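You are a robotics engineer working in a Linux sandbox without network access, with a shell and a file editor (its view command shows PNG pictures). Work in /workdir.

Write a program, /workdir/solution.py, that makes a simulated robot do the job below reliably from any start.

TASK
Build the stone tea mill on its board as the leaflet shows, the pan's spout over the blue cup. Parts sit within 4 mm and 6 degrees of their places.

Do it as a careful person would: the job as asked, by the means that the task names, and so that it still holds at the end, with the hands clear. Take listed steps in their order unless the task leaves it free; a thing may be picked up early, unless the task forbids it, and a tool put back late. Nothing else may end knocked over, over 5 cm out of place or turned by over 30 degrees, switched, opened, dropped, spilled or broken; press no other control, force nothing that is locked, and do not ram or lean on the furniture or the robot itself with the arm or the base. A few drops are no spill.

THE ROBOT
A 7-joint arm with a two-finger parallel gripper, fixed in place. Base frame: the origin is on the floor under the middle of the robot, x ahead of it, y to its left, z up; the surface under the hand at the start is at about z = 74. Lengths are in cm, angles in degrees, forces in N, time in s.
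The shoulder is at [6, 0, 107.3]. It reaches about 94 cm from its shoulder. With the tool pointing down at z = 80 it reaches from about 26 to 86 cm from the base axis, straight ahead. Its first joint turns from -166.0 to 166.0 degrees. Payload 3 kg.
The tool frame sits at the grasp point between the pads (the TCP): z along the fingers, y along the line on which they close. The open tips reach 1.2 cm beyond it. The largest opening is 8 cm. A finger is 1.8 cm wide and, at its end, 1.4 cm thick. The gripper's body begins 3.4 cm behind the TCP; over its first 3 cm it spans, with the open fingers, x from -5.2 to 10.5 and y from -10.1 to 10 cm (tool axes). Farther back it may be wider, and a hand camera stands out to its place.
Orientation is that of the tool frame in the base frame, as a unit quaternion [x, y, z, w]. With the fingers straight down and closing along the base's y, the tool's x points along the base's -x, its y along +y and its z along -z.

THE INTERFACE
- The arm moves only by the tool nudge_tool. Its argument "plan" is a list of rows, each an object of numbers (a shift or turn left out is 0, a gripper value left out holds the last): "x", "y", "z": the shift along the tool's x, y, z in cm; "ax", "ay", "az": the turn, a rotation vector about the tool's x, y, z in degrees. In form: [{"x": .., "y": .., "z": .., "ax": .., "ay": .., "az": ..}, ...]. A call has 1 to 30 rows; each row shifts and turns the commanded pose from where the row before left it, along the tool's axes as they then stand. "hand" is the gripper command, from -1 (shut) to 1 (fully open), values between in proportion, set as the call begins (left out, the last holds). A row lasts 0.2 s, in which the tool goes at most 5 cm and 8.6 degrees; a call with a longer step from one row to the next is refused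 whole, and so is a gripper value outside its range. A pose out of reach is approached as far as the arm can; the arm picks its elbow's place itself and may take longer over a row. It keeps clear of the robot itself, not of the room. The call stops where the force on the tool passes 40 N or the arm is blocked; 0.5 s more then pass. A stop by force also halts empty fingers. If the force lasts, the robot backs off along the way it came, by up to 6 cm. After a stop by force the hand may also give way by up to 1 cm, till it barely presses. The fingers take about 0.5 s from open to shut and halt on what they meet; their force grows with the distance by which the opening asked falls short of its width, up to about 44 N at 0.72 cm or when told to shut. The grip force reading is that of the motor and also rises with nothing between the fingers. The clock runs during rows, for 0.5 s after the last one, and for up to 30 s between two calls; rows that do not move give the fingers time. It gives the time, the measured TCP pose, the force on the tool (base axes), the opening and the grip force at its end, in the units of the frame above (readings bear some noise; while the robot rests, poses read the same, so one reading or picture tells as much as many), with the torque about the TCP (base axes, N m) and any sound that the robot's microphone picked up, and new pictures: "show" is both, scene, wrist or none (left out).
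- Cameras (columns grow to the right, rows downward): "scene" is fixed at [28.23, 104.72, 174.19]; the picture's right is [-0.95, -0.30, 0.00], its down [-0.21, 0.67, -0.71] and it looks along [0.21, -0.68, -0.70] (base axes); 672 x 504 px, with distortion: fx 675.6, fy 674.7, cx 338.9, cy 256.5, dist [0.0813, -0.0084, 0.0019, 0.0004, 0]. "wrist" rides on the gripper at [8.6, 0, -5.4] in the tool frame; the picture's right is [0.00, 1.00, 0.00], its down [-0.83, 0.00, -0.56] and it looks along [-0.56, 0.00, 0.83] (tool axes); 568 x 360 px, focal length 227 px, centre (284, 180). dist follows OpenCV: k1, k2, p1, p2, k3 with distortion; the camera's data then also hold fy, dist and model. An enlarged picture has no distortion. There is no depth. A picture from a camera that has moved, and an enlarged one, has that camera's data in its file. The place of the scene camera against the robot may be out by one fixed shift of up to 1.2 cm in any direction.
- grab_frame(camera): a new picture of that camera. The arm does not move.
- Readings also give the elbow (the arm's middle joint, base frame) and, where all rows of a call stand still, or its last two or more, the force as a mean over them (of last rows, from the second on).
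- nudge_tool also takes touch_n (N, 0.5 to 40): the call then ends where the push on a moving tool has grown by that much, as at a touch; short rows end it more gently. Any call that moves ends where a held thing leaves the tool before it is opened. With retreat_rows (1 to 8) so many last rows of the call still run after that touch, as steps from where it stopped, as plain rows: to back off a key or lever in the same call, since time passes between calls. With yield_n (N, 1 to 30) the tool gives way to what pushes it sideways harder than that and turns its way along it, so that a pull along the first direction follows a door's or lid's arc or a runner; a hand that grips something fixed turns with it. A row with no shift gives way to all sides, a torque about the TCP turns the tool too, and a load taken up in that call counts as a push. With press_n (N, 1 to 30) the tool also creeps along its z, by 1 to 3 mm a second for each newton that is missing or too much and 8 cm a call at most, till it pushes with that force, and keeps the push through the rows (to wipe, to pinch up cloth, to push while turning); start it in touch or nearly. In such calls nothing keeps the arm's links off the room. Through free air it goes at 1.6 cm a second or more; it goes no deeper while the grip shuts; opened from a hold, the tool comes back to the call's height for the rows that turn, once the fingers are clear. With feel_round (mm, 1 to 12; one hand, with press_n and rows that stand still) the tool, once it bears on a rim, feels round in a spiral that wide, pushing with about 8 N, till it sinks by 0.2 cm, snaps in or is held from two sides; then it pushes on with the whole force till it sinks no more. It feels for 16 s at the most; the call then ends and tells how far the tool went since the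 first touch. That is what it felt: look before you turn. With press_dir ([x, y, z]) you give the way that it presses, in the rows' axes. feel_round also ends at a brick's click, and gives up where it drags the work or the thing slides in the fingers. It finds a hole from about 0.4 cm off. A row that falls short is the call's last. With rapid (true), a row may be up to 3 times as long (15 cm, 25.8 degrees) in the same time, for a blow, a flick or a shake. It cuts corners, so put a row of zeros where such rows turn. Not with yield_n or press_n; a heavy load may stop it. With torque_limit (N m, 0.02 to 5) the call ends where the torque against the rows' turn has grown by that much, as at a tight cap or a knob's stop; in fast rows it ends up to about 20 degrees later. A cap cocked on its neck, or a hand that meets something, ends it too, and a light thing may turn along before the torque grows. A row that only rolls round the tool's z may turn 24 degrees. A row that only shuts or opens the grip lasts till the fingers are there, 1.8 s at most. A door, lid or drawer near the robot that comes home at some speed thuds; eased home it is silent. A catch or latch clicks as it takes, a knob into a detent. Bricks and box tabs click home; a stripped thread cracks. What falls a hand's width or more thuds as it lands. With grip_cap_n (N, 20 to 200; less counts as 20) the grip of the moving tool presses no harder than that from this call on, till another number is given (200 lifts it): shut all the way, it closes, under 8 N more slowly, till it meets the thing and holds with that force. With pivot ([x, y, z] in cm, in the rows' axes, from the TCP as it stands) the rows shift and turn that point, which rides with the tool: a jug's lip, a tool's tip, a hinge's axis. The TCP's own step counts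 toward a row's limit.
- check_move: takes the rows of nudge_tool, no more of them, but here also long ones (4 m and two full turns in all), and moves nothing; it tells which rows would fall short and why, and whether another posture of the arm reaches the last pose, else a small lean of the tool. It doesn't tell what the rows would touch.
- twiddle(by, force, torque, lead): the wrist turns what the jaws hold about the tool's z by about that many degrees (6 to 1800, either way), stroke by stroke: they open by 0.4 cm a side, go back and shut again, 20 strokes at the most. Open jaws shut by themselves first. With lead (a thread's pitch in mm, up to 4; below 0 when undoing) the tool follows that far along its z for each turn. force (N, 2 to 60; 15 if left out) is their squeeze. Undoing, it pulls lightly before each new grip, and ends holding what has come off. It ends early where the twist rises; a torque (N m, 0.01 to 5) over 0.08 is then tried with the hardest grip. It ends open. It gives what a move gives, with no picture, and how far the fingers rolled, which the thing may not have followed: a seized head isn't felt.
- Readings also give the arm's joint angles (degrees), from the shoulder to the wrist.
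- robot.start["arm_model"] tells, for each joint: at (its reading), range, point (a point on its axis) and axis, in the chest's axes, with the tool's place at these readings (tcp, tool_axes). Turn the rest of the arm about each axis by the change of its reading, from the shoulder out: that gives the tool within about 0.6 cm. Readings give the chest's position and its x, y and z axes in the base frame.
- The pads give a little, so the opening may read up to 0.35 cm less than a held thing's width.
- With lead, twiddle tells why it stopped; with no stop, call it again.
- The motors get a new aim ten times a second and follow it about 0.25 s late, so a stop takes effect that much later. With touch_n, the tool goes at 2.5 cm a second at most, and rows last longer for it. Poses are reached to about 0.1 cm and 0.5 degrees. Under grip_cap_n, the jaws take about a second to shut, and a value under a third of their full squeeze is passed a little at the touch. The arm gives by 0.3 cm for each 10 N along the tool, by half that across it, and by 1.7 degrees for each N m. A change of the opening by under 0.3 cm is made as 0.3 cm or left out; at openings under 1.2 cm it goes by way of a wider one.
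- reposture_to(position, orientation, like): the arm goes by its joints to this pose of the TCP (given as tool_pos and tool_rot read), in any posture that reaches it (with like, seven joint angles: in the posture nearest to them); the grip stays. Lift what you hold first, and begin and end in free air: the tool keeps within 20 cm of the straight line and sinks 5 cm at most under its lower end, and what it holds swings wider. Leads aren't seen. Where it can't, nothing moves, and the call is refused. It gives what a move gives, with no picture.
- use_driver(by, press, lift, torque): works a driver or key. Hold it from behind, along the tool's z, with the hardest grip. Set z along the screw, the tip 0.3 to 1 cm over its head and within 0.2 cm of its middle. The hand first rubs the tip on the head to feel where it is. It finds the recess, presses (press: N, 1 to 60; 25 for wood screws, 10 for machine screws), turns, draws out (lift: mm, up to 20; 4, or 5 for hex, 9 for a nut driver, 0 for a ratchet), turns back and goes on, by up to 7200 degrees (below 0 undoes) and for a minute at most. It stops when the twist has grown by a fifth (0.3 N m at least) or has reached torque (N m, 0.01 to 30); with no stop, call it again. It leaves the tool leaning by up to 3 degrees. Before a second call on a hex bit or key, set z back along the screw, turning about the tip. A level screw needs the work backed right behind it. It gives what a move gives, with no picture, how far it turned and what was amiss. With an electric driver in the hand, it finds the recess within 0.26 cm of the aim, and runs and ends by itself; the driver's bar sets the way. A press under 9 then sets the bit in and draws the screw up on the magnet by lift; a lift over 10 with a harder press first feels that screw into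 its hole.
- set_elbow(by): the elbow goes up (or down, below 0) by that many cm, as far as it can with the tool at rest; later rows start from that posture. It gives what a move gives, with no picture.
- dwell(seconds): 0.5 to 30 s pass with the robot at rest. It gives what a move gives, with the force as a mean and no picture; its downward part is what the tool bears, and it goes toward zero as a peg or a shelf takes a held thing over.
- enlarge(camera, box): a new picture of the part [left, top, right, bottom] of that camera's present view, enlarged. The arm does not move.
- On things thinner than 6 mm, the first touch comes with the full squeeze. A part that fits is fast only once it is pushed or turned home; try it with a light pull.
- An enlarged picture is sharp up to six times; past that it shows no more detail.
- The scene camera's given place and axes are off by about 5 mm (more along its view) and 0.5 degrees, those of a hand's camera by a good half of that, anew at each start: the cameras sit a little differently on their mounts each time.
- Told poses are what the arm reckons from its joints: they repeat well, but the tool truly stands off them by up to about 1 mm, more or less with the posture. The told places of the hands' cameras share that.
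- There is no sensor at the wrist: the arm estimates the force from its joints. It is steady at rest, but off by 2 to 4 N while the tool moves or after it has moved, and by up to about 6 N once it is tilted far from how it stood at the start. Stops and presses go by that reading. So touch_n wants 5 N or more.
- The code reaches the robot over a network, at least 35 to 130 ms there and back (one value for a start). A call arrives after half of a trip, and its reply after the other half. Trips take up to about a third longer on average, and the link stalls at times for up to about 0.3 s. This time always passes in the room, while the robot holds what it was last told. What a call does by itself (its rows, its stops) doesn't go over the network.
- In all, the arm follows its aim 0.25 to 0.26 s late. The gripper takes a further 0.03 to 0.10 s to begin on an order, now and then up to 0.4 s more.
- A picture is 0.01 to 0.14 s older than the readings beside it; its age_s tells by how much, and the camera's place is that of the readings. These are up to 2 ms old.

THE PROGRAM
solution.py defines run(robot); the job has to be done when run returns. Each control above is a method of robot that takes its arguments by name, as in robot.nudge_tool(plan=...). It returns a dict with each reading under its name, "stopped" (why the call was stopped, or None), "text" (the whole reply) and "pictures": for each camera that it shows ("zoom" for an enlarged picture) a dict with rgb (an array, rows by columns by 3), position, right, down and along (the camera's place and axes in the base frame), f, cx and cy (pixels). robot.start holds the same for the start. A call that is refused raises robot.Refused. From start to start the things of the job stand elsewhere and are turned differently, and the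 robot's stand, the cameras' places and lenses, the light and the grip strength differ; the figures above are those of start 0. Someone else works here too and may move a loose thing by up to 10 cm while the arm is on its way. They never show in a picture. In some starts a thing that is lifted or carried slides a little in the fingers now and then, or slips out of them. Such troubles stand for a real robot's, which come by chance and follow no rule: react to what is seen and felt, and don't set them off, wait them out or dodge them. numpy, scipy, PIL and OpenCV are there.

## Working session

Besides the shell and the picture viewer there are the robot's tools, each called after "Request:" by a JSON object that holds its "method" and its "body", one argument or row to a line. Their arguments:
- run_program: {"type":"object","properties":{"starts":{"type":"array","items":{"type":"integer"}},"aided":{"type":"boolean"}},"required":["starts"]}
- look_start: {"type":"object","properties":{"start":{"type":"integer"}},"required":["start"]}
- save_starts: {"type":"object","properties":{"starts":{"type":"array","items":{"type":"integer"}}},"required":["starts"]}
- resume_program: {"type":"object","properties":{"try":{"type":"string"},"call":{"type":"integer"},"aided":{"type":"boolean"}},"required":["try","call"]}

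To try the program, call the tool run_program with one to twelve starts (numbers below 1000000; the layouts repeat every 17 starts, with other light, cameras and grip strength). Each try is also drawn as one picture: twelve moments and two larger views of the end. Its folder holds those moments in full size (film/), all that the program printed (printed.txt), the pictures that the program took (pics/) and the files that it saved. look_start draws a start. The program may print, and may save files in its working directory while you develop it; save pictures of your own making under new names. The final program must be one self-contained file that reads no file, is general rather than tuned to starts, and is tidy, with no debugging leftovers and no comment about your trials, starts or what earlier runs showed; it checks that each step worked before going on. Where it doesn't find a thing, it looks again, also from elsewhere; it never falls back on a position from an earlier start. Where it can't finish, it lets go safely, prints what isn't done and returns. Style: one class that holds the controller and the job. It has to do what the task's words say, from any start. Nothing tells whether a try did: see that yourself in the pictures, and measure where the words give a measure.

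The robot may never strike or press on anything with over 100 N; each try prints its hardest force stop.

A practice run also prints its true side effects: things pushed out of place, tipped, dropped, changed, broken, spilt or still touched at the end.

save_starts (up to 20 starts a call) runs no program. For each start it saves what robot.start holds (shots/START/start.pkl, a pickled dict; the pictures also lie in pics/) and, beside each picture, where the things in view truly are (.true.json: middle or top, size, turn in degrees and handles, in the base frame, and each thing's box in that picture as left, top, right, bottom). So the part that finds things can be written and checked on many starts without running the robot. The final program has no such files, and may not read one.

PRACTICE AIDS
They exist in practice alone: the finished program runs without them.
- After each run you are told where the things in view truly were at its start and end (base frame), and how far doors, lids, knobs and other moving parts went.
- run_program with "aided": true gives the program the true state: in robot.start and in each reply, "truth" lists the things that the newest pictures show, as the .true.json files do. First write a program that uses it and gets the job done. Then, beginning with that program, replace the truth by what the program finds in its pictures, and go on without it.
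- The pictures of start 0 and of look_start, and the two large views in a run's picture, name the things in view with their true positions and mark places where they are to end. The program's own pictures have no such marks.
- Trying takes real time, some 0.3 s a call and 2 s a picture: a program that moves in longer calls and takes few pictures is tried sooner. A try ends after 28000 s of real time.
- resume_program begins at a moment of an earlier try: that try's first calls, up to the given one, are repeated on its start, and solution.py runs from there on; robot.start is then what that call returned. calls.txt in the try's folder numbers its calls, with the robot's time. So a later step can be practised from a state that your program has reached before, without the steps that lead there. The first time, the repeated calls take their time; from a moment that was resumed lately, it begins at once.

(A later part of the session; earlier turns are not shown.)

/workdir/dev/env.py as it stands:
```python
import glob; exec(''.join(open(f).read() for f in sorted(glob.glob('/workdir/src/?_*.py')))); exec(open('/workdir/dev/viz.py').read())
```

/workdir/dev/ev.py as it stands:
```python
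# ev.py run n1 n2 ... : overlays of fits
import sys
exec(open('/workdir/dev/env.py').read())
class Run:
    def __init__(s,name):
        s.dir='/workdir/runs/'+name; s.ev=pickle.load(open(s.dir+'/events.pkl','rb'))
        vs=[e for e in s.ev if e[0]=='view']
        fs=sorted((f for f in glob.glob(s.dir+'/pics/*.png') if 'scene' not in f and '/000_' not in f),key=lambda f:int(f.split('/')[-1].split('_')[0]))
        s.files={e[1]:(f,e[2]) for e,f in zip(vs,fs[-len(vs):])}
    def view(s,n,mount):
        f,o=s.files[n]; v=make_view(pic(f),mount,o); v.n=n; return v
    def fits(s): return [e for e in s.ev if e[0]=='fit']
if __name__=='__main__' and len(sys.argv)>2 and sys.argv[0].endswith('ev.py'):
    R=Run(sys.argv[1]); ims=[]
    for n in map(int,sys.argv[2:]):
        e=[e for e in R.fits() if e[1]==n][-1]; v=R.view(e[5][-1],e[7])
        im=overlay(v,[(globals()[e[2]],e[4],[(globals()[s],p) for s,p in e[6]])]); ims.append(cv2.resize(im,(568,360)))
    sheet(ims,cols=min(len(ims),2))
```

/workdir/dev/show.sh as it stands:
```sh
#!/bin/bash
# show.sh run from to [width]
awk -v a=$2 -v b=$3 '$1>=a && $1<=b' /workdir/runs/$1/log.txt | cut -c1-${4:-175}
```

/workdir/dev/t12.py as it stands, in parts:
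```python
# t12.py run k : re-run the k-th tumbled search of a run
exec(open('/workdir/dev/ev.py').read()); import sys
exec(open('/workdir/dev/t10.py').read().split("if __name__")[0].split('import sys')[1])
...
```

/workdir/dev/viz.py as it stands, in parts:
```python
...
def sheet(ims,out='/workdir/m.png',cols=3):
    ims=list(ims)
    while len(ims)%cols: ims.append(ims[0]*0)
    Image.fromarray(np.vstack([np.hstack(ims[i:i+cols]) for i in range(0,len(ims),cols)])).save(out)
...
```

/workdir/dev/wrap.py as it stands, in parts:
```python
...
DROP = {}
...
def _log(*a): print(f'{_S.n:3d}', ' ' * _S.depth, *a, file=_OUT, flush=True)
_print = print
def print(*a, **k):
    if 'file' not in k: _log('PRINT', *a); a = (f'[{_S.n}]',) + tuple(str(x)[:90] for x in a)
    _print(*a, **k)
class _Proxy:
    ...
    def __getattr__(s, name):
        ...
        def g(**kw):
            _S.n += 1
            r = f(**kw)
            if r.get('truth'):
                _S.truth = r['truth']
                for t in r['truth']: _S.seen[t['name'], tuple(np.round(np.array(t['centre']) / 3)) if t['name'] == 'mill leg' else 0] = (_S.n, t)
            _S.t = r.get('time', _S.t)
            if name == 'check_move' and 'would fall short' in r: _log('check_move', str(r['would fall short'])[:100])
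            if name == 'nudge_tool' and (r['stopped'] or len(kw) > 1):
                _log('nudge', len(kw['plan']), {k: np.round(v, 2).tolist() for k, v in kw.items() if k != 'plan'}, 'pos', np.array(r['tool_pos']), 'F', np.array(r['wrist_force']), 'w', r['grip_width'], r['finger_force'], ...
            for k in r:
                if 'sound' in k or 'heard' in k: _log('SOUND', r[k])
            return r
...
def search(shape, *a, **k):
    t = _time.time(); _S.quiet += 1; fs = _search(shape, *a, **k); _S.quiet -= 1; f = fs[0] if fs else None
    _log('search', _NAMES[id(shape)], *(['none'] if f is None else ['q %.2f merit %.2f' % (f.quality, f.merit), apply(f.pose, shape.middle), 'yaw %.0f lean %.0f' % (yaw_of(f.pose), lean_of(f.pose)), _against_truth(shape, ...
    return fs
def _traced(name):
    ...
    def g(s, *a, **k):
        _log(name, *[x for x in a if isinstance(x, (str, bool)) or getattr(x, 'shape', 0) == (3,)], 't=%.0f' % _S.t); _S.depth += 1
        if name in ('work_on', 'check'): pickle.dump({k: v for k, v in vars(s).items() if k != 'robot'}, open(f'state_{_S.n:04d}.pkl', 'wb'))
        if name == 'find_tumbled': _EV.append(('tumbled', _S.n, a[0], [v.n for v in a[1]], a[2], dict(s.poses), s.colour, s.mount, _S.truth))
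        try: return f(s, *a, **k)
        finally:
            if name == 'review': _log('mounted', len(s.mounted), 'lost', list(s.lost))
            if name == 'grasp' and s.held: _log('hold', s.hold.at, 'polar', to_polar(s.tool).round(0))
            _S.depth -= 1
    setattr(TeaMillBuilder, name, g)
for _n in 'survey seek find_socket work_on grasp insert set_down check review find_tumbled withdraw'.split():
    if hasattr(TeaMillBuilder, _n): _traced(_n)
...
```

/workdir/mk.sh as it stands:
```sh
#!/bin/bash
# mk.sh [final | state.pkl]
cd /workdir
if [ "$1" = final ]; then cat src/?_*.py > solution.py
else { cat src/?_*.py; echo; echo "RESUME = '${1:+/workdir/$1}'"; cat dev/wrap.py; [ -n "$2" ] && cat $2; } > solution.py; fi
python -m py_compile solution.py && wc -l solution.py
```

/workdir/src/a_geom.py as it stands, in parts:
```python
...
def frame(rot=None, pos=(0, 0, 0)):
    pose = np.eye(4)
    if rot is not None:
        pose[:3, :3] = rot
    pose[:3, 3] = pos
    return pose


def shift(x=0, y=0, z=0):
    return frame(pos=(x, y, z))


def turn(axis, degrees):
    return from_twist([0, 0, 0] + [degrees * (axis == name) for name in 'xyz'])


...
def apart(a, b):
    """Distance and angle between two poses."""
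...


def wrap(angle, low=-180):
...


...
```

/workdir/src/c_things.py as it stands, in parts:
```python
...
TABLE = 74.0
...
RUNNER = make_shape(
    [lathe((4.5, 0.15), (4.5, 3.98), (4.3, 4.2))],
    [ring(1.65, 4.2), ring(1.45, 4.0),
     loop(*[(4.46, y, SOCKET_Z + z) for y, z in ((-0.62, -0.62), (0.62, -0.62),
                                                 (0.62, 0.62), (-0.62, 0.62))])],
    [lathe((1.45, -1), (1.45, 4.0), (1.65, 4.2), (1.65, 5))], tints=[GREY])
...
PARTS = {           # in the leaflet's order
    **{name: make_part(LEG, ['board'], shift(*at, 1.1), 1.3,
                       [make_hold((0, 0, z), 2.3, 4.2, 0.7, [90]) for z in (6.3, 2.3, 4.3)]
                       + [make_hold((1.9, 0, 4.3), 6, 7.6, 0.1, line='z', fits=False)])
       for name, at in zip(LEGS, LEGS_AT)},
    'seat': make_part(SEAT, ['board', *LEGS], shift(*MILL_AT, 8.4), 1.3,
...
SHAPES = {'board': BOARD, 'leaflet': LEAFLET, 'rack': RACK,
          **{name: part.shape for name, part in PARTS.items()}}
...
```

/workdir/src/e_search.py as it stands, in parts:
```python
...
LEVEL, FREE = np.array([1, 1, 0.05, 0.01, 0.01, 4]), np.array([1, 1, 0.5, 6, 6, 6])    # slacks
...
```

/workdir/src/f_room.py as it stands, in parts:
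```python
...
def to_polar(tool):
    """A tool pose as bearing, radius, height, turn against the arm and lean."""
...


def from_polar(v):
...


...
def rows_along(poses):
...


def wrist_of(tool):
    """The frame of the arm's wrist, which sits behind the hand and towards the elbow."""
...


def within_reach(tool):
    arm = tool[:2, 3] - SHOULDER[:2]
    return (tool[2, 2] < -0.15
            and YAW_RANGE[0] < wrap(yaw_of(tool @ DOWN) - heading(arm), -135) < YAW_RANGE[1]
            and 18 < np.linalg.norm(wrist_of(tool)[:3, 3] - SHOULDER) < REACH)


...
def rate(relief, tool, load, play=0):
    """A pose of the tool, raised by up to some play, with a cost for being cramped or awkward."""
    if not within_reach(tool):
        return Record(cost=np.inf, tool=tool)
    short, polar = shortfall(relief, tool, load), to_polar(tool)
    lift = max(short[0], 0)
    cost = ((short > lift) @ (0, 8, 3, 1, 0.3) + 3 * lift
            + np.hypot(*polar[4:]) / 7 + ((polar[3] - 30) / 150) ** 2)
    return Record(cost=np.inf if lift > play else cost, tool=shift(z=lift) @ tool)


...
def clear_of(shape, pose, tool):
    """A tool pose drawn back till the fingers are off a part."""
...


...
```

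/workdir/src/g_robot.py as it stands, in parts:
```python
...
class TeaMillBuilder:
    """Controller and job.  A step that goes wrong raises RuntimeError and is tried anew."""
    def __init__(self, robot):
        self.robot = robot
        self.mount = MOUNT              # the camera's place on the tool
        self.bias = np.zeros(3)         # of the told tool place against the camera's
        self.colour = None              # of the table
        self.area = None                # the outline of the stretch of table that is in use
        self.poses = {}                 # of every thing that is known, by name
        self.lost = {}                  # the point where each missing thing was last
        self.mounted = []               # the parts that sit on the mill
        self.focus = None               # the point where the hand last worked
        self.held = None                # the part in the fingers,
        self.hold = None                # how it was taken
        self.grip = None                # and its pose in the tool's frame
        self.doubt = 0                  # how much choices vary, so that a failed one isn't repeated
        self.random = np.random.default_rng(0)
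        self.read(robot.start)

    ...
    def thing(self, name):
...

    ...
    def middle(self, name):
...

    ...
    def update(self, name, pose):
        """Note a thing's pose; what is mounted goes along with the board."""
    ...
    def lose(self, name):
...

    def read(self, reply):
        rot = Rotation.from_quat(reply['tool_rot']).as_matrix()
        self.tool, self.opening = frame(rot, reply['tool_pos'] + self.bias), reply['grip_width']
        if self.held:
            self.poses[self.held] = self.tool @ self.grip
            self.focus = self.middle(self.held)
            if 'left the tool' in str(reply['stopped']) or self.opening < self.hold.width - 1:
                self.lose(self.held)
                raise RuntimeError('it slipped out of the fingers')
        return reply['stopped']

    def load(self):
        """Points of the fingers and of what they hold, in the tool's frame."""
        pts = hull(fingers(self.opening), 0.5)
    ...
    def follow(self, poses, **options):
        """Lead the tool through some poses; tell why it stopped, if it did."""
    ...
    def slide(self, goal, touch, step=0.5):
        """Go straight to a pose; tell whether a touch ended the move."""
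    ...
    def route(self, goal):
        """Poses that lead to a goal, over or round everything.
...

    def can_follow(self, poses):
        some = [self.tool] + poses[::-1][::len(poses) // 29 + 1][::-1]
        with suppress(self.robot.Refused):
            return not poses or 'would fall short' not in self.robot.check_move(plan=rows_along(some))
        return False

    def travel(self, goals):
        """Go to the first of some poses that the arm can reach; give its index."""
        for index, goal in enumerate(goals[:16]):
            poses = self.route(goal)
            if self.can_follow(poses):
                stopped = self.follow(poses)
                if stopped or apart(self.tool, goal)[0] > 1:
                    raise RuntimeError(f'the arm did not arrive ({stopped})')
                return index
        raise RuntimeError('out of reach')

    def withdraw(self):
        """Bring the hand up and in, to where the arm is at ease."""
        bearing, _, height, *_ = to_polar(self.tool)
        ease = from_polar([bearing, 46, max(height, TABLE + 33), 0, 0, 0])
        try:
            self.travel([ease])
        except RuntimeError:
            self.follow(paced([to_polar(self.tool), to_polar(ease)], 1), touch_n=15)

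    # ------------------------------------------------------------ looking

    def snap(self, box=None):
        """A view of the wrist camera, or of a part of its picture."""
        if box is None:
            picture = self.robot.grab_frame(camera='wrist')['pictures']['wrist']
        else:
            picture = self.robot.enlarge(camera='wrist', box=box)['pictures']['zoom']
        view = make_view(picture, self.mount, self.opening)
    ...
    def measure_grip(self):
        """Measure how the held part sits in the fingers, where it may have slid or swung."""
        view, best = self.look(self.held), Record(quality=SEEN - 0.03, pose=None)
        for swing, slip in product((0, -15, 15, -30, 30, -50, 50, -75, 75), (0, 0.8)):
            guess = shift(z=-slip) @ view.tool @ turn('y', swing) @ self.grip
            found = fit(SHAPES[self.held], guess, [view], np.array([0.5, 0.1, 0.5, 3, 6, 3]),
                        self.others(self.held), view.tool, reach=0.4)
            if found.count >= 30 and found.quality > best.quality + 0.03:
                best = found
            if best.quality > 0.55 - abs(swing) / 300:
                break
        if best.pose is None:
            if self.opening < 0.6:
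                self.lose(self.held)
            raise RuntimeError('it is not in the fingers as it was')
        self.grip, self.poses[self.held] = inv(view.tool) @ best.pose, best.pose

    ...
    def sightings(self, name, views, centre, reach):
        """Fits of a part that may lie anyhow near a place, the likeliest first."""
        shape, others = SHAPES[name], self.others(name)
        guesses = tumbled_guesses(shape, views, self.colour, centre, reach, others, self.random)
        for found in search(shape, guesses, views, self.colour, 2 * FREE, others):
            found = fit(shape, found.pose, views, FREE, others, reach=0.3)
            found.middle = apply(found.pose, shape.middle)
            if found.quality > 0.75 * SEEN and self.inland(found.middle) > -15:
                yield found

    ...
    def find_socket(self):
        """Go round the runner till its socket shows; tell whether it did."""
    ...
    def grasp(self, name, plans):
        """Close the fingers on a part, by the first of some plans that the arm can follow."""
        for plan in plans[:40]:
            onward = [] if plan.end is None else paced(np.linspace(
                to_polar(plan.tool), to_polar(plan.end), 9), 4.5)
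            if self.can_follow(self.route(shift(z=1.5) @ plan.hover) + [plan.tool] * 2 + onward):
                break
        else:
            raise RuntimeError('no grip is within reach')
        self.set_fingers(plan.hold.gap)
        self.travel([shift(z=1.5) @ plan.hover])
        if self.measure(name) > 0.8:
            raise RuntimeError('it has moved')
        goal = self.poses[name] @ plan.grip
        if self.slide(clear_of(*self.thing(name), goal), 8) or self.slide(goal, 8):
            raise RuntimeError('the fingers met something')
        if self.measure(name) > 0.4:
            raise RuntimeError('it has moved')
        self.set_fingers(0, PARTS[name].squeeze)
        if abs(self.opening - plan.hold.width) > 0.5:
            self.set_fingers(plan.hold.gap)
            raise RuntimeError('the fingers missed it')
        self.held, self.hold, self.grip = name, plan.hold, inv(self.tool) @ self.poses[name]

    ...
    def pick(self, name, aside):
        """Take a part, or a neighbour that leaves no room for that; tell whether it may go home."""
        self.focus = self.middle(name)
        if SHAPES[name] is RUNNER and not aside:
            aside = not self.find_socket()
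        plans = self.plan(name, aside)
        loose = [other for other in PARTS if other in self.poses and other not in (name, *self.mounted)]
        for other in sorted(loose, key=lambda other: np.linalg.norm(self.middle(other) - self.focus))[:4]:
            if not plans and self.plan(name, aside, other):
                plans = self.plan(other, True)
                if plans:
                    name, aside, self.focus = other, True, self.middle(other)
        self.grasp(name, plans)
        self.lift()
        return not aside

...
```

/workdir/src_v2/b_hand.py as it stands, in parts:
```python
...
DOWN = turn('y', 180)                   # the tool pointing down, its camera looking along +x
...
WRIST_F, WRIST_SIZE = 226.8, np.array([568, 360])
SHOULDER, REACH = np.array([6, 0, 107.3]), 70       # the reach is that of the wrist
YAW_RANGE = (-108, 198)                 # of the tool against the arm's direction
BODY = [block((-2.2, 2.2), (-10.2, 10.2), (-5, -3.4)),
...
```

```bash
cd /workdir && dev/show.sh 020_start4 106 130 165 | grep -vE "check_move|fit0"; dev/show.sh 020_start4 183 232 165 | grep -vE "fit0" | cut -c1-140 | awk '!/check_move/ || (++c%12==0)'; dev/show.sh 020_start4 461 700 165 | grep -vE "fit|check_move|nudge" | head -50; cat > dev/pics.py <<'EOF'
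# pics.py run n1 n2 ... : the program's pictures by call number
exec(open('/workdir/dev/ev.py').read())
R=Run(sys.argv[1]); ks=sorted(R.files)
ims=[]
for n in map(int,sys.argv[2:]):
    k=min(ks,key=lambda k:abs(k-n)); im=cv2.resize(cv2.imread(R.files[k][0])[...,::-1],(480,304)); cv2.putText(im,str(k),(5,20),0,.7,(255,255,0),2); ims.append(im)
sheet(ims,cols=min(3,len(ims)))
EOF
python dev/pics.py 020_start4 113 121 125 170 174 182
```

```text
106    nudge 1 {'hand': -1.0, 'grip_cap_n': 200} pos [42.4  52.47 80.29] F [-0.4  0.7  1.6] w 2.29 29.0 
106    hold (0, 0, 6.3) polar [ 55.  64.  80. -52.   0.   0.]
108   fit LEG q 0.63 n 194 moved 0.09/0.4 lean 0.3 | vs truth [ 0.01 -0.07  0.02] tilt 0
108   insert leg 2 t=118
110  PRINT leg 2: it slipped out of the fingers
110  set_down t=124
110  review [13.45 48.36 88.72] t=124
130   find_tumbled leg 2 [13.45 48.36 77.4 ] t=139
130    search LEG q 0.25 merit 0.14 [25.09 45.73 85.8 ] yaw -41 lean 152 | vs truth [ 0.89 -1.67  6.4 ] tilt 0 4s
130    fit LEG q 0.16 n 843 moved 0.03/4.2 lean 152.1 | vs truth [ 0.9  -1.66  6.43] tilt 0
130    fit LEG q 0.16 n 843 moved 0.03/4.2 lean 27.9 | vs truth [ 0.9  -1.67  6.43] tilt 0
130    fit LEG q 0.15 n 884 moved 0.03/1.8 lean 23.8 | vs truth [ 0.45 -1.29  5.79] tilt 0
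130    fit LEG q 0.15 n 877 moved 0.02/2.7 lean 156.2 | vs truth [ 0.44 -1.3   5.8 ] tilt 0
130    fit LEG q 0.15 n 781 moved 0.17/1.2 lean 157.8 | vs truth [ 0.34 -0.85  5.75] tilt 0
130    fit LEG q 0.15 n 783 moved 0.17/1.1 lean 22.2 | vs truth [ 0.34 -0.85  5.75] tilt 0
130    fit LEG q 0.15 n 871 moved 0.22/2.2 lean 24.1 | vs truth [ 0.55 -1.4   6.2 ] tilt 0
130    fit LEG q 0.15 n 870 moved 0.20/2.9 lean 156.1 | vs truth [ 0.56 -1.39  6.18] tilt 0
130    fit LEG q 0.11 n 761 moved 0.04/0.4 lean 159.9 | vs truth [ 0.38 -0.96  5.43] tilt 0
130    fit LEG q 0.11 n 760 moved 0.04/0.5 lean 20.1 | vs truth [ 0.38 -0.96  5.43] tilt 0
130    fit LEG q 0.11 n 855 moved 0.19/2.0 lean 15.7 | vs truth [ 0.78 -1.45  7.35] tilt 0
130    fit LEG q 0.11 n 853 moved 0.10/2.4 lean 165.5 | vs truth [ 0.81 -1.49  7.3 ] tilt 0
130    fit LEG q 0.08 n 772 moved 0.27/2.3 lean 164.3 | vs truth [ 1.53 -1.86  7.34] tilt 0
130    fit LEG q 0.08 n 767 moved 0.27/2.5 lean 15.2 | vs truth [ 1.52 -1.87  7.32] tilt 0
130    fit LEG q 0.11 n 277 moved 0.93/2.1 lean 94.1 | vs truth [ 3.92 -0.13  3.21] tilt 0
130    fit LEG q 0.11 n 270 moved 0.10/0.5 lean 86.0 | vs truth [ 3.88 -0.14  3.23] tilt 0
130    fit LEG q 0.13 n 271 moved 0.05/0.6 lean 94.3 | vs truth [ 3.95 -0.1   3.2 ] tilt 0
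130    fit LEG q 0.12 n 306 moved 0.13/0.9 lean 87.2 | vs truth [ 3.64 -0.27  3.36] tilt 0
130    fit LEG q 0.12 n 306 moved 0.13/1.0 lean 92.8 | vs truth [ 3.65 -0.27  3.36] tilt 0
130    fit LEG q 0.13 n 291 moved 0.19/0.6 lean 87.8 | vs truth [ 3.79 -0.25  3.35] tilt 0
130   fit BOARD q 0.22 n 3791 moved 0.51/0.8 lean 0.0 | vs truth [0.21 0.14 0.  ] yaw -3.4 tilt 0
130   search BOARD q 0.64 merit 0.53 [22.82 43.21 75.23] yaw -41 lean 0 | vs truth [ 0.02 -0.09  0.03] yaw -0.4 tilt 0 4s
130   fit LEAFLET q 0.86 n 139 moved 0.15/0.2 lean 0.0 | vs truth [0.12 0.04 0.04] yaw -0.3 tilt 0
130   fit PAN q 0.51 n 2138 moved 0.13/0.2 lean 0.2 | vs truth [ 0.04  0.02 -0.15] yaw -0.0 tilt 0
130   fit SEAT q 0.54 n 3353 moved 0.05/0.2 lean 0.2 | vs truth [ 0.01  0.03 -0.01] yaw -89.8 tilt 0
130   fit LEG q 0.38 n 572 moved 0.06/0.4 lean 0.4 | vs truth [ 0.04 -0.07  0.06] tilt 0
130   fit LEG q 0.54 n 1341 moved 0.04/0.3 lean 0.2 | vs truth [-0.01 -0.06  0.06] tilt 0
130   mounted 1 lost ['leg 2']
130  seek leg 2 t=139
130   review [13.45 48.36 88.72] t=139
183    find_tumbled leg 2 [23.69 44.82 81.05] t=204
183     search LEG q 0.19 merit 0.11 [43.01 62.2  74.03] yaw 132 lean 61 | vs truth [ 4.21  2.   -1.17] tilt 90 3s
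183     fit LEG q 0.19 n 789 moved 0.23/7.4 lean 61.3 | vs truth [ 4.38  1.85 -1.23] tilt 90
183     fit LEG q 0.17 n 423 moved 0.23/0.6 lean 38.7 | vs truth [2.54 1.4  0.4 ] tilt 0
183     fit LEG q 0.16 n 421 moved 0.27/2.3 lean 141.6 | vs truth [2.43 1.6  0.34] tilt 0
183     fit LEG q 0.20 n 787 moved 0.22/6.4 lean 119.1 | vs truth [ 4.36  1.86 -1.26] tilt 90
183     fit LEG q 0.14 n 1338 moved 0.18/5.6 lean 51.4 | vs truth [13.96 -2.46 -1.98] tilt 0
183     fit LEG q 0.14 n 1340 moved 0.19/5.8 lean 128.5 | vs truth [13.97 -2.47 -1.98] tilt 0
183     fit LEG q 0.09 n 1503 moved 0.19/4.8 lean 93.6 | vs truth [  1.44 -15.16   0.2 ] tilt 90
183     fit LEG q 0.09 n 1499 moved 0.21/4.8 lean 86.8 | vs truth [  1.44 -15.17   0.21] tilt 90
183     fit LEG q 0.11 n 1195 moved 0.11/3.1 lean 42.9 | vs truth [  0.06 -14.04   1.12] tilt 90
183     fit LEG q 0.11 n 1197 moved 0.13/2.0 lean 137.4 | vs truth [  0.06 -14.05   1.11] tilt 90
183     fit LEG q 0.14 n 550 moved 0.40/1.2 lean 120.8 | vs truth [2.88 1.09 1.56] tilt 0
183     fit LEG q 0.13 n 555 moved 0.37/1.2 lean 59.2 | vs truth [2.89 1.09 1.56] tilt 0
183     fit LEG q 0.13 n 974 moved 0.48/5.9 lean 53.7 | vs truth [ 0.5  -0.17  2.  ] tilt 90
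183     fit LEG q 0.14 n 970 moved 0.53/1.1 lean 126.2 | vs truth [ 0.49 -0.19  2.04] tilt 90
183    find_tumbled leg 4 [23.69 44.82 81.05] t=204
183     search LEG q 0.49 merit 0.30 [38.79 60.25 75.23] yaw -88 lean 90 | vs truth [-0.01  0.05  0.03] tilt 90 3s
183     fit LEG q 0.44 n 1154 moved 0.01/1.5 lean 90.4 | vs truth [-0.02  0.05  0.04] tilt 90
195     check_move row 1, 2, 3, 4, 5, 6, 7 (row 1: joint 1 at its end (1 is at the shoulder); short by 0.8 cm and 1.0 d
207     check_move row 2, 3, 4, 5, 6, 7, 8, 9, 10, 11, 12, 13, 14, 15, 16, 17, 20, 22, 24 (row 2: joint 1 at its end (1
219     check_move row 2, 3, 4, 5, 6, 7, 8, 9, 10, 11, 12, 13, 14, 15, 16, 17, 18, 20 (row 2: joint 1 at its end (1 is 
231     check_move row 2, 3, 4, 5, 6, 7, 8, 9, 10, 11, 12, 13, 14, 15, 16, 17, 18, 19, 20, 21, 22, 23, 27 (row 2: joint
231     search LEG none 0s
231     fit LEG q 0.44 n 1152 moved 0.01/1.4 lean 89.6 | vs truth [-0.02  0.05  0.04] tilt 90
231     fit LEG q 0.20 n 454 moved 0.45/2.5 lean 116.9 | vs truth [-0.4   3.97  2.53] tilt 90
231     fit LEG q 0.20 n 453 moved 0.44/2.4 lean 63.1 | vs truth [-0.4   3.96  2.54] tilt 90
231     fit LEG q 0.18 n 455 moved 0.05/0.4 lean 41.5 | vs truth [2.98 0.91 0.36] tilt 0
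231     fit LEG q 0.18 n 455 moved 0.08/0.4 lean 138.5 | vs truth [2.96 0.9  0.38] tilt 0
231     fit LEG q 0.15 n 529 moved 0.09/3.6 lean 46.6 | vs truth [ 3.52  1.22 -0.05] tilt 0
231     fit LEG q 0.17 n 511 moved 0.35/1.3 lean 137.7 | vs truth [ 3.3   1.21 -0.2 ] tilt 0
231     fit LEG q 0.14 n 1175 moved 0.11/6.0 lean 56.4 | vs truth [2.18 0.17 0.76] tilt 90
231     fit LEG q 0.14 n 1175 moved 0.11/6.0 lean 123.6 | vs truth [2.18 0.17 0.75] tilt 90
231     fit LEG q 0.11 n 1517 moved 0.23/5.0 lean 100.6 | vs truth [  1.48 -15.02  -0.24] tilt 90
231     fit LEG q 0.11 n 1515 moved 0.24/4.8 lean 79.7 | vs truth [  1.48 -15.02  -0.26] tilt 90
231     fit LEG q 0.14 n 1405 moved 0.24/3.0 lean 130.7 | vs truth [14.12 -4.1  -1.53] tilt 0
231     fit LEG q 0.13 n 1406 moved 0.24/3.2 lean 49.3 | vs truth [14.12 -4.1  -1.52] tilt 0
231    fit BOARD q 0.55 n 4129 moved 0.07/0.0 lean 0.0 | vs truth [-0.01 -0.07  0.04] yaw -0.5 tilt 0
231    fit LEAFLET q 0.77 n 238 moved 0.26/0.2 lean 0.0 | vs truth [-0.06 -0.01  0.15] yaw 0.1 tilt 0
231    fit CRANK q 0.12 n 1040 moved 0.16/7.3 lean 2.3 | vs truth [-0.58  1.67  0.05] yaw 0.7 tilt 0
231    fit RUNNER q 0.54 n 969 moved 0.12/3.5 lean 0.9 | vs truth [-0.02 -0.01  0.18] yaw 110.0 tilt 0
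231    fit PAN q 0.51 n 1917 moved 0.15/0.8 lean 0.8 | vs truth [-0.    0.03 -0.16] yaw -0.2 tilt 0
231    fit LEG q 0.46 n 965 moved 0.35/0.4 lean 0.4 | vs truth [ 0.01 -0.08  0.1 ] tilt 0
231    fit LEG q 0.55 n 1816 moved 0.03/0.2 lean 0.2 | vs truth [-0.03 -0.04  0.07] tilt 0
231    find_tumbled crank arm [23.69 44.82 81.05] t=204
231     search CRANK q 0.45 merit 0.33 [40.57 45.32 74.67] yaw -73 lean 2 | vs truth [-0.03 -0.08  0.07] yaw -0.2 tilt 0 4s
231     fit CRANK q 0.43 n 1015 moved 0.00/0.2 lean 2.6 | vs truth [-0.03 -0.08  0.07] yaw -0.1 tilt 0
461    find_tumbled leg 2 [-17.51  62.99  77.75] t=477
461     search LEG q 0.23 merit 0.11 [-12.97  69.44  82.09] yaw 108 lean 27 | vs truth [ 2.63  1.34 -7.71] tilt 20 3s
461    mounted 1 lost ['leg 2']
461   review [44.29 26.66 74.  ] t=477
482    find_tumbled leg 2 [44.29 26.66 78.3 ] t=505
482     search LEG q 0.28 merit 0.18 [48.05  8.33 80.56] yaw -173 lean 130 | vs truth [ -1.65 -17.87  -9.84] tilt 19 2s
494     search LEG q 0.26 merit 0.15 [48.08  8.52 87.25] yaw -48 lean 39 | vs truth [ 1.08 -2.08 -0.85] tilt 19 2s
494    mounted 1 lost ['leg 2']
494   review [44.29  8.49 74.  ] t=518
514    find_tumbled leg 2 [44.29  8.49 81.67] t=536
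514     search LEG q 0.13 merit 0.06 [59.24 -7.91 74.53] yaw 133 lean 82 | vs truth [ 10.24 -13.81 -19.07] tilt 19 3s
514    mounted 1 lost ['leg 2']
514   review [64.89 44.82 74.  ] t=536
533    SOUND thud
533    find_tumbled leg 2 [64.89 44.82 77.99] t=564
533     search LEG q 0.15 merit 0.10 [42.93 45.22 78.27] yaw 105 lean 58 | vs truth [  4.13 -14.98   3.07] tilt 90 2s
533    mounted 1 lost ['leg 2']
533   review [64.89 26.66 74.  ] t=564
553    find_tumbled leg 2 [64.89 26.66 75.12] t=584
553     search LEG q 0.84 merit 0.67 [41.6  10.32 82.47] yaw 66 lean 110 | vs truth [-28.2  -24.88   7.27] tilt 90 2s
565     search LEG q 0.19 merit 0.10 [46.79  9.51 86.05] yaw 58 lean 157 | vs truth [-23.01 -25.69  10.85] tilt 90 2s
577     search LEG q 0.71 merit 0.54 [69.86 35.17 75.11] yaw -176 lean 90 | vs truth [ 0.06 -0.03 -0.09] tilt 90 2s
577    mounted 1 lost []
577  work_on leg 2 t=614
577   grasp leg 2 t=614
586    hold (0, 0, 2.3) polar [ 27.  73.  76.  98.  -1. -20.]
587  PRINT leg 2: it slipped out of the fingers
587  set_down t=630
587  review [69.84 35.1  78.19] t=630
608   find_tumbled leg 2 [69.84 35.1  75.12] t=652
608    search LEG q 0.61 merit 0.48 [70.99 34.47 75.19] yaw 114 lean 90 | vs truth [-0.01 -0.03 -0.01] tilt 90 3s
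620    search LEG q 0.72 merit 0.57 [70.99 34.48 75.2 ] yaw 110 lean 90 | vs truth [-0.01 -0.02 -0.  ] tilt 90 2s
620   mounted 1 lost []
620  work_on leg 2 t=665
620   grasp leg 2 t=665
629    hold (0, 0, 2.3) polar [ 26.  74.  76.  95.  -1. -20.]
631   insert leg 2 t=681
633  PRINT leg 2: it slipped out of the fingers
633  set_down t=684
633  review [58.57 42.78 81.07] t=684
653   find_tumbled leg 2 [58.57 42.78 77.99] t=702
653    search LEG q 0.64 merit 0.47 [62.19 39.79 75.81] yaw -165 lean 78 | vs truth [-0.01 -0.11  0.11] tilt 102 3s
665    search LEG q 0.70 merit 0.49 [62.16 39.77 75.78] yaw -57 lean 102 | vs truth [-0.04 -0.13  0.08] tilt 102 2s
665   find_tumbled hopper [58.57 42.78 77.99] t=714
665    search HOPPER q 0.66 merit 0.46 [62.21 44.11 76.13] yaw -164 lean 59 | vs truth [ 0.01 -0.09  0.13] tilt 58 3s
677    search HOPPER q 0.72 merit 0.53 [62.21 44.14 76.08] yaw -57 lean 59 | vs truth [ 0.01 -0.06  0.08] tilt 58 2s
677   mounted 1 lost []
677  work_on leg 2 t=735
677   grasp leg 2 t=735
686    hold (0, 0, 6.3) polar [  34.   68.   76. -108.   -2.   41.]
```

View /workdir/m.png

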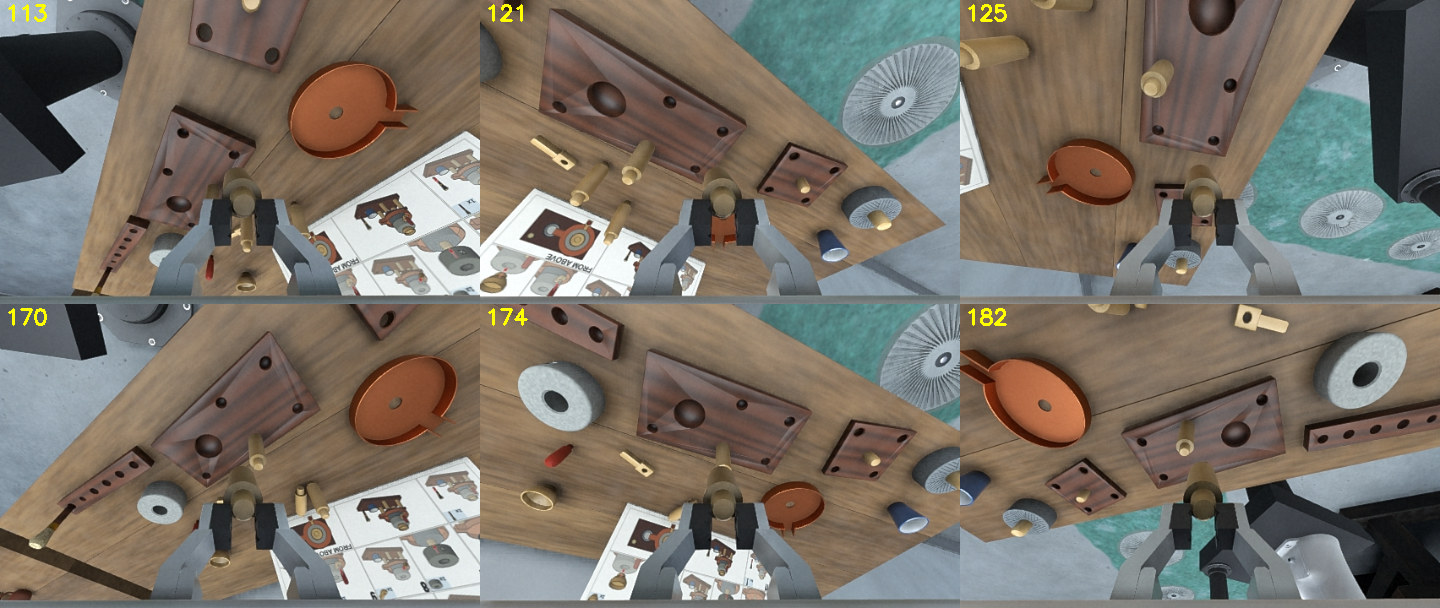

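```bash
cd /workdir && dev/show.sh 020_start4 108 112 250; sed -n 106,114p runs/020_start4/calls.txt; dev/show.sh 020_start4 584 588 200;  dev/show.sh 020_start4 629 633 200; dev/show.sh 020_start16 154 156 200; grep -n "nudge" dev/wrap.py | cut -c1-200
```

```text
108   fit LEG q 0.63 n 194 moved 0.09/0.4 lean 0.3 | vs truth [ 0.01 -0.07  0.02] tilt 0
108   insert leg 2 t=118
110  PRINT leg 2: it slipped out of the fingers
110  set_down t=124
110  review [13.45 48.36 88.72] t=124
106 116.2 s nudge_tool
107 118.0 s nudge_tool
108 118.0 s enlarge
109 118.5 s check_move
110 123.5 s nudge_tool
111 123.7 s check_move
112 127.5 s nudge_tool
113 127.5 s grab_frame
114 127.6 s enlarge
584    nudge 6 {'touch_n': 8} pos [70.99 33.66 75.55] F [ 1.2 -0.5 -1. ] w 4.21 0.1 
585    fit0 LEG q 0.65 n 188 moved 0.05/0.1 lean 89.9 | vs truth [-0.03 -0.05 -0.03] tilt 90
585    fit LEG q 0.65 n 188 moved 0.05/0.1 lean 89.9 | vs truth [-0.04 -0.05 -0.03] tilt 90
586    nudge 1 {'hand': -1.0, 'grip_cap_n': 200} pos [70.99 33.64 75.55] F [ 1.3 -0.6 -0.9] w 2.19 29.3 
586    hold (0, 0, 2.3) polar [ 27.  73.  76.  98.  -1. -20.]
587   nudge 6 {} pos [71.06 33.59 78.57] F [ 0.8 -0.1 -0.9] w 0.0 22.7 stopped in row 6: the held thing left the tool; the commande
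587  PRINT leg 2: it slipped out of the fingers
587  set_down t=630
587  review [69.84 35.1  78.19] t=630
629    nudge 1 {'hand': -1.0, 'grip_cap_n': 200} pos [72.04 32.84 75.64] F [ 1.6 -1.1 -0.6] w 2.18 29.3 
629    hold (0, 0, 2.3) polar [ 26.  74.  76.  95.  -1. -20.]
631   fit LEG q 0.75 n 188 moved 0.04/0.2 lean 90.0 | vs truth [-0.11 -0.03  0.02] tilt 90
631   insert leg 2 t=681
633    nudge 30 {} pos [59.47 41.37 82.23] F [ 1.3 -0.1 -0.1] w 0.0 22.8 stopped in row 10: the held thing left the tool; the command
633  PRINT leg 2: it slipped out of the fingers
633  set_down t=684
633  review [58.57 42.78 81.07] t=684
154   fit LEG q 0.65 n 186 moved 0.06/0.4 lean 0.4 | vs truth [-0.07 -0.05  0.  ] tilt 0
154   insert leg 4 t=181
156    nudge 22 {} pos [52.46 20.83 90.7 ] F [-0.1  0.1 -0.1] w 0.0 30.4 stopped in row 22: the held thing left the tool; the command
156  PRINT leg 4: it slipped out of the fingers
156  set_down t=187
156  review [52.27 20.81 88.73] t=187
26:            if name == 'nudge_tool' and (r['stopped'] or len(kw) > 1):
27:                _log('nudge', len(kw['plan']), {k: np.round(v, 2).tolist() for k, v in kw.items() if k != 'plan'}, 'pos', np.array(r['tool_pos']), 'F', np.array(r['wrist_force']), 'w', r['grip_widt
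74:        for first in range(0, k, 30): s.read(s.robot.nudge_tool(plan=rows[first:min(k, first + 30)]))
75:        s.robot.nudge_tool(plan=rows[k:k + 2], hand=min(1, (s.opening + 1.2) / 4 - 1))
76:        r = dict(s.robot.nudge_tool(plan=[{'x': 0}])); r['stopped'] = 'the held thing left the tool'
```

```bash
cd /workdir && cat > dev/probe1.py <<'EOF'

def run(robot):
    b = TeaMillBuilder(robot); r = robot.start
    _print('joints', r['joint angles'], to_polar(b.tool).round(0))
    bearing = to_polar(b.tool)[0]
    ease = from_polar([bearing, 46, 107, 0, 0, 0])
    r = robot.reposture_to(position=ease[:3, 3].tolist(), orientation=Rotation.from_matrix(ease[:3, :3]).as_quat().tolist(), like=[bearing, -15, 0, 130, 0, 65, 0])
    b.read(r); _print(r['time'], r['joint angles'], to_polar(b.tool).round(0), r['text'][:150])
    for bear in (0, 25, 50, 90):
        out = []
        for z, yaw, lean in ((76, 0, 0), (80, 0, 0), (80, 90, 0), (80, 180, 0), (80, 0, -10), (80, 0, 20), (90, 0, 0), (100, 0, 0), (100, 0, -30), (100, 180, -30), (110, 0, 0)):
            P = lambda rad, zz: shift(*SHOULDER[:2]) @ turn('z', bear) @ shift(rad, 0, zz) @ turn('y', -lean) @ turn('z', yaw) @ DOWN
            pre = [from_polar(v) for v in np.linspace(to_polar(b.tool), to_polar(P(44, z)), 6)[1:]]
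            rads = np.arange(42, 17, -1.0); poses = pre + [P(x, z) for x in rads]
            r = robot.check_move(plan=rows_along([b.tool] + poses)); s = r.get('would fall short')
            if s:
                k = int(s.split('(row ')[1].split(':')[0]) - 1; w = wrist_of(poses[k])[:3, 3] - SHOULDER
                out.append('z%d y%d l%d: r%d w%.0f/%.0f %s' % (z, yaw, lean, to_polar(poses[k])[1], np.linalg.norm(w), np.hypot(*w[:2]), s.split(': ')[1].split(';')[0].replace("the arm would meet the robot's ", '')[:7]))
        _print(bear, out)
EOF
./mk.sh "" dev/probe1.py
```

```text
1651 solution.py
```

Request:
{"method": "resume_program", "body": {
  "try": "020_start4",
  "call": 183
}}

```text
start 4: the program ran to its end; ended at 211 s after 45 calls; force stops 0; side effects: mill leg is still touched; picture: runs/021_start4/film.png
truly, at the start (base frame, cm): mill leg middle [34.2, 60.8, 78.3], turned 148.0 degrees; mill leg middle [33.8, 51.0, 78.3], turned 56.0 degrees; mill leg middle [54.4, 45.0, 78.3], turned 136.0 degrees; mill leg middle [42.4, 52.4, 78.3], turned -171.0 degrees; powder cup middle [-6.7, 78.7, 76.5], turned 142.0 degrees; mill seat middle [0.8, 59.0, 75.8], turned -31.0 degrees; copper pan middle [16.3, 69.7, 75.1], turned 75.0 degrees; bed stone middle [-12.9, 68.2, 76.9], turned -132.0 degrees; runner stone middle [42.0, 31.1, 76.1], turned -110.0 degrees; crank arm middle [40.1, 47.2, 74.6], turned 114.0 degrees; crank handle middle [49.8, 38.1, 76.8], turned -51.0 degrees; hopper middle [62.0, 44.6, 75.8], turned 133.0 degrees; mill brush middle [45.8, 11.7, 79.7], turned -49.0 degrees; peg rack middle [39.2, 19.2, 75.0], turned -49.0 degrees; mill board middle [23.5, 43.7, 75.2], turned -45.0 degrees
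truly, at the end (base frame, cm): mill leg middle [34.0, 61.1, 78.3], turned 149.0 degrees; mill leg middle [38.8, 60.2, 75.2], turned -71.0 degrees; mill leg middle [24.2, 47.4, 79.4], turned 64.0 degrees; mill leg middle [26.6, 42.4, 102.4], turned -104.0 degrees; powder cup middle [-6.7, 78.7, 76.5], turned 142.0 degrees; mill seat middle [0.8, 59.0, 75.8], turned -31.0 degrees; copper pan middle [16.3, 69.7, 75.1], turned 75.0 degrees; bed stone middle [-12.9, 68.2, 76.9], turned -132.0 degrees; runner stone middle [42.0, 31.1, 76.1], turned -110.0 degrees; crank arm middle [40.6, 45.4, 74.6], turned 107.0 degrees; crank handle middle [49.8, 38.1, 76.8], turned -51.0 degrees; hopper middle [62.0, 44.6, 75.8], turned 133.0 degrees; mill brush middle [45.8, 11.7, 79.7], turned -49.0 degrees; mill board middle [22.8, 43.3, 75.2], turned -41.0 degrees; peg rack middle [39.2, 19.2, 75.0], turned -49.0 degrees
joints [163.5, -55.5, -87.6, 123.8, -59.6, 73.3, -105.0] [ 64.  53.  98. 144.  -0.   0.]
208.2 [61.8, -14.7, 2.1, 135.0, 0.8, 59.9, -1.0] [ 64.  46. 107.   0.   0.   0.] time: 208.2
tool_pos: [26.11, 41.38, 106.96]
tool_rot: [-0.534, 0.846, 0.0, -0.002]
wrist_force: [0.4, 0.6, -0.8]
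torque: [-0.12, 0.0, 0.07]
grip_widt
0 ['z76 y0 l0: r21 w16/12 joint 4', 'z80 y0 l0: r23 w16/14 joint 4', 'z80 y90 l0: r23 w16/14 joint 4', 'z80 y180 l0: r27 w19/18 joint 4', 'z80 y0 l-10: r21 w17/16 joint 4', 'z80 y0 l20: r26 w15/11 body', 'z90 y0 l0: r25 w17/16 joint 2', 'z100 y0 l0: r22 w19/13 body']
25 ['z76 y0 l0: r21 w16/12 joint 4', 'z80 y0 l0: r23 w16/14 joint 4', 'z80 y90 l0: r23 w16/14 joint 4', 'z80 y180 l0: r27 w19/18 joint 4', 'z80 y0 l-10: r21 w17/16 joint 4', 'z80 y0 l20: r26 w15/11 body', 'z90 y0 l0: r27 w19/18 body', 'z100 y0 l0: r22 w19/13 body']
50 ['z76 y0 l0: r20 w15/11 joint 4', 'z80 y0 l0: r23 w16/14 joint 4', 'z80 y90 l0: r23 w16/14 joint 4', 'z80 y180 l0: r27 w19/18 joint 4', 'z80 y0 l-10: r22 w18/17 body', 'z80 y0 l20: r25 w15/10 body', 'z90 y0 l0: r27 w19/18 body', 'z100 y0 l0: r22 w19/13 body']
90 ['z76 y0 l0: r20 w15/11 body', 'z80 y0 l0: r23 w16/14 joint 4', 'z80 y90 l0: r25 w17/16 joint 1', 'z80 y180 l0: r28 w20/19 joint 4', 'z80 y0 l-10: r22 w18/17 body', 'z80 y0 l20: r25 w15/10 body', 'z90 y0 l0: r27 w19/18 body', 'z100 y0 l0: r22 w19/13 body']
```

```bash
cd /workdir && python - <<'EOF'
import pickle,glob
print({tuple(round(x,1) for x in pickle.load(open(f,'rb'))['chest position']) for f in glob.glob('/workdir/shots/*/start.pkl')})
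EOF
cat > dev/ed.py <<'EOF'
import re
class Ed:
    def __init__(s,f): s.f='/workdir/'+(f if '/' in f else [x for x in __import__('glob').glob('src/%s_*.py'%f,root_dir='/workdir')][0]); s.s=open(s.f).read()
    def sub(s,a,b):
        assert s.s.count(a)==1,(a,s.s.count(a)); s.s=s.s.replace(a,b); open(s.f,'w').write(s.s)
    def method(s,name,new):
        m=re.search(r'    def %s\(self.*?(?=\n    def |\n    # -----|\n\ndef )'%name,s.s,re.S); assert m,name
        s.s=s.s[:m.start()]+new.lstrip('\n')+s.s[m.end():]; open(s.f,'w').write(s.s)
    def func(s,name,new):
        m=re.search(r'^def %s\(.*?(?=\n\n\S|\n*\Z)'%name,s.s,re.S|re.M); assert m,name
        s.s=s.s[:m.start()]+new.strip('\n')+('\n' if s.s[m.end():].strip() else '')+s.s[m.end():]; open(s.f,'w').write(s.s)
A,B,C,D,E,F,G=map(Ed,'abcdefg'); W=Ed('dev/wrap.py')
EOF
python - <<'EOF'
exec(open('/workdir/dev/ed.py').read())
B.sub('''SHOULDER, REACH = np.array([6, 0, 107.3]), 70       # the reach is that of the wrist
''','''SHOULDER, REACH = np.array([6, 0, 107.3]), (20.5, 70)       # the reach is that of the wrist
EASY_JOINTS = [-15, 0, 135, 0, 60, 0]   # from the second on, with the hand high and the elbow up
''')
F.sub('''def within_reach(tool):''','''def stretch_of(tool):
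    return np.linalg.norm(wrist_of(tool)[:3, 3] - SHOULDER)


def within_reach(tool):''')
F.sub("18 < np.linalg.norm(wrist_of(tool)[:3, 3] - SHOULDER) < REACH)","REACH[0] < stretch_of(tool) < REACH[1])")
F.sub('''    cost = ((short > lift) @ (0, 8, 3, 1, 0.3) + 3 * lift
''','''    cost = ((short > lift) @ (0, 8, 3, 1, 0.3) + 3 * lift + max(REACH[0] + 4 - stretch_of(tool), 0)
''')
G.method('read','''
    def read(self, reply):
        rot = Rotation.from_quat(reply['tool_rot']).as_matrix()
        self.tool, self.opening = frame(rot, reply['tool_pos'] + self.bias), reply['grip_width']
        self.wound = abs(wrap(reply['joint angles'][0] - to_polar(self.tool)[0])) > 50
        if self.held:
            self.poses[self.held] = self.tool @ self.grip
            self.focus = self.middle(self.held)
            if 'left the tool' in str(reply['stopped']) or self.opening < 0.12:
                self.lose(self.held)
                raise RuntimeError('it slipped out of the fingers')
        return reply['stopped']
''')
G.method('can_follow','''
    def can_follow(self, *stretches):
        """Whether the arm can follow some lists of poses, one after the other."""
        some = [pose for poses in stretches
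                for pose in poses[::-(len(poses) * len(stretches) // 29 + 1)][::-1]]
        with suppress(self.robot.Refused):
            return not some or 'would fall short' not in self.robot.check_move(
                plan=rows_along([self.tool] + some[-30:]))
        return False
''')
G.sub('''                return index
        raise RuntimeError('out of reach')
''','''                return index
        if self.wound and not self.held and goals and self.withdraw():
            return self.travel(goals)
        raise RuntimeError('out of reach')
''')
G.method('withdraw','''
    def withdraw(self):
        """Bring the hand up and in, and unwind the arm; tell whether it now is at ease."""
        bearing, _, height, *_ = to_polar(self.tool)
        ease = from_polar([bearing, 46, max(height, TABLE + 33), 0, 0, 0])
        poses = self.route(ease)
        if self.can_follow(poses):
            self.follow(poses)
        else:
            self.slide(frame(self.tool[:3, :3], ease[:3, 3]), 15)
        if self.wound and self.tool[2, 3] > TABLE + 22:
            with suppress(self.robot.Refused):
                self.read(self.robot.reposture_to(
                    position=ease[:3, 3].tolist(), like=[bearing, *EASY_JOINTS],
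                    orientation=Rotation.from_matrix(ease[:3, :3]).as_quat().tolist()))
        return not self.wound
''')
G.sub('''        self.random = np.random.default_rng(0)
''','''        self.wound = False              # whether the elbow has swung far out of its plane
        self.random = np.random.default_rng(0)
''')
G.sub('''            if self.can_follow(self.route(shift(z=1.5) @ plan.hover) + [plan.tool] * 2 + onward):
''','''            if self.can_follow(self.route(shift(z=1.5) @ plan.hover), [plan.hover, plan.tool], onward):
''')
G.sub('''        if self.slide(clear_of(*self.thing(name), goal), 8) or self.slide(goal, 8):
            raise RuntimeError('the fingers met something')
''','''        if (self.slide(clear_of(*self.thing(name), goal), 8) or self.slide(goal, 8)
                or apart(self.tool, goal)[0] > 0.4):
            raise RuntimeError('the fingers did not get round it')
''')
G.sub('''        self.focus = self.middle(name)
        if SHAPES[name] is RUNNER and not aside:
            aside = not self.find_socket()
''','''        self.focus = self.middle(name)
        if SHAPES[name] is RUNNER and not aside:
            aside = not self.find_socket()
        if self.wound:
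            self.withdraw()
''')
G.sub('''        for swing, slip in product((0, -15, 15, -30, 30, -50, 50, -75, 75), (0, 0.8)):''','''        for swing, slip in product((0, -15, 15, -30, 30, -50, 50, -75, 75), (0, 0.8, 1.6, 2.4)):''')
G.sub('''            if self.opening < 0.6:
                self.lose(self.held)
''','')
G.sub("for found in search(shape, guesses, views, self.colour, 2 * FREE, others):","for found in search(shape, guesses, views, self.colour, 2 * FREE, others)[:8]:")
W.sub("            _S.t = r.get('time', _S.t)\n","            _S.t = r.get('time', _S.t); _S.j = r.get('joint angles', getattr(_S, 'j', None))\n")
W.sub("            if name == 'review': _log","            if name == 'withdraw': _log('joints', _S.j)\n            if name == 'review': _log")
W.sub("'polar', to_polar(s.tool).round(0))","'polar', to_polar(s.tool).round(0), 'j1 %.0f' % _S.j[0])")
EOF
grep -n "def let_go" -A8 src/g_robot.py; cat > dev/inj_a.py <<'EOF'

DROP.update({name: 0.5 for name in PARTS})
EOF
./mk.sh "" dev/inj_a.py;  python dev/t10.py 020_start9 2>&1 | cut -c1-200 | head -3
```

```text
{(0.0, 0.0, 107.3)}
539:    def let_go(self):
540-        """Open the fingers, draw them off the part and see how it stands."""
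541-        name, self.held = self.held, None
542-        self.update(name, self.poses[name])
543-        self.set_fingers(self.hold.gap)
544-        self.glide(shift(z=1.5) @ clear_of(*self.thing(name), self.tool))
545-        self.measure(name, FREE / 2)
546-
547-    def set_down(self):
1655 solution.py
074.pkl leg 1 ['leg 1'] 76 cost 3.8 (0, 0, 6.3) [22. 28. 80. -2. -0. 10.] [27. 46. 81. 23.  0. 10.] rows 12 spots 106 1.1 0.2 0.1 s
118.pkl leg 1 ['leg 1'] 32 cost 4.2 (0, 0, 6.3) [22. 28. 80.  8.  0. 10.] [27. 46. 81. 33. -0. 10.] rows 12 spots 106 0.8 0.2 0.1 s
163.pkl leg 1 ['leg 1'] 22 cost 4.5 (0, 0, 6.3) [22. 28. 80. -2.  0. 10.] [27. 46. 81. 23. -0. 10.] rows 12 spots 106 0.8 0.2 0.1 s
```

```bash
cd /workdir && cat > dev/probe1.py <<'EOF'

def run(robot):
    b = TeaMillBuilder(robot); r = robot.start
    _print('joints', r['joint angles'], to_polar(b.tool).round(0))
    for bear in (22,):
        for rad in (24, 26, 28, 30, 32):
          out = []
          for z, yaw, lean in ((80, 0, 0), (80, 58, 0), (80, 0, -10), (80, 0, 10), (80, 0, 20), (76, 0, 0)):
            P = lambda zz: from_polar([bear, rad, zz, yaw, 0, lean])
            pre = [from_polar(v) for v in np.linspace(to_polar(b.tool), to_polar(P(100)), 6)[1:]]
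            poses = pre + [P(x) for x in np.arange(98, z - 1, -2.0)]
            r = robot.check_move(plan=rows_along([b.tool] + poses)); s = r.get('would fall short')
            if s:
                ks = [int(x) - 1 for x in s.split('(')[0].replace('row', '').split(',')]
                out.append('y%d l%d: z%d..%d w%.0f %s' % (yaw, lean, poses[ks[0]][2, 3], poses[ks[-1]][2, 3], stretch_of(poses[ks[0]]), s.split(': ')[1].split(';')[0].replace("the arm would meet the robot's ", '')[:7]))
          _print(rad, out)
EOF
./mk.sh "" dev/probe1.py
```

```text
1669 solution.py
```

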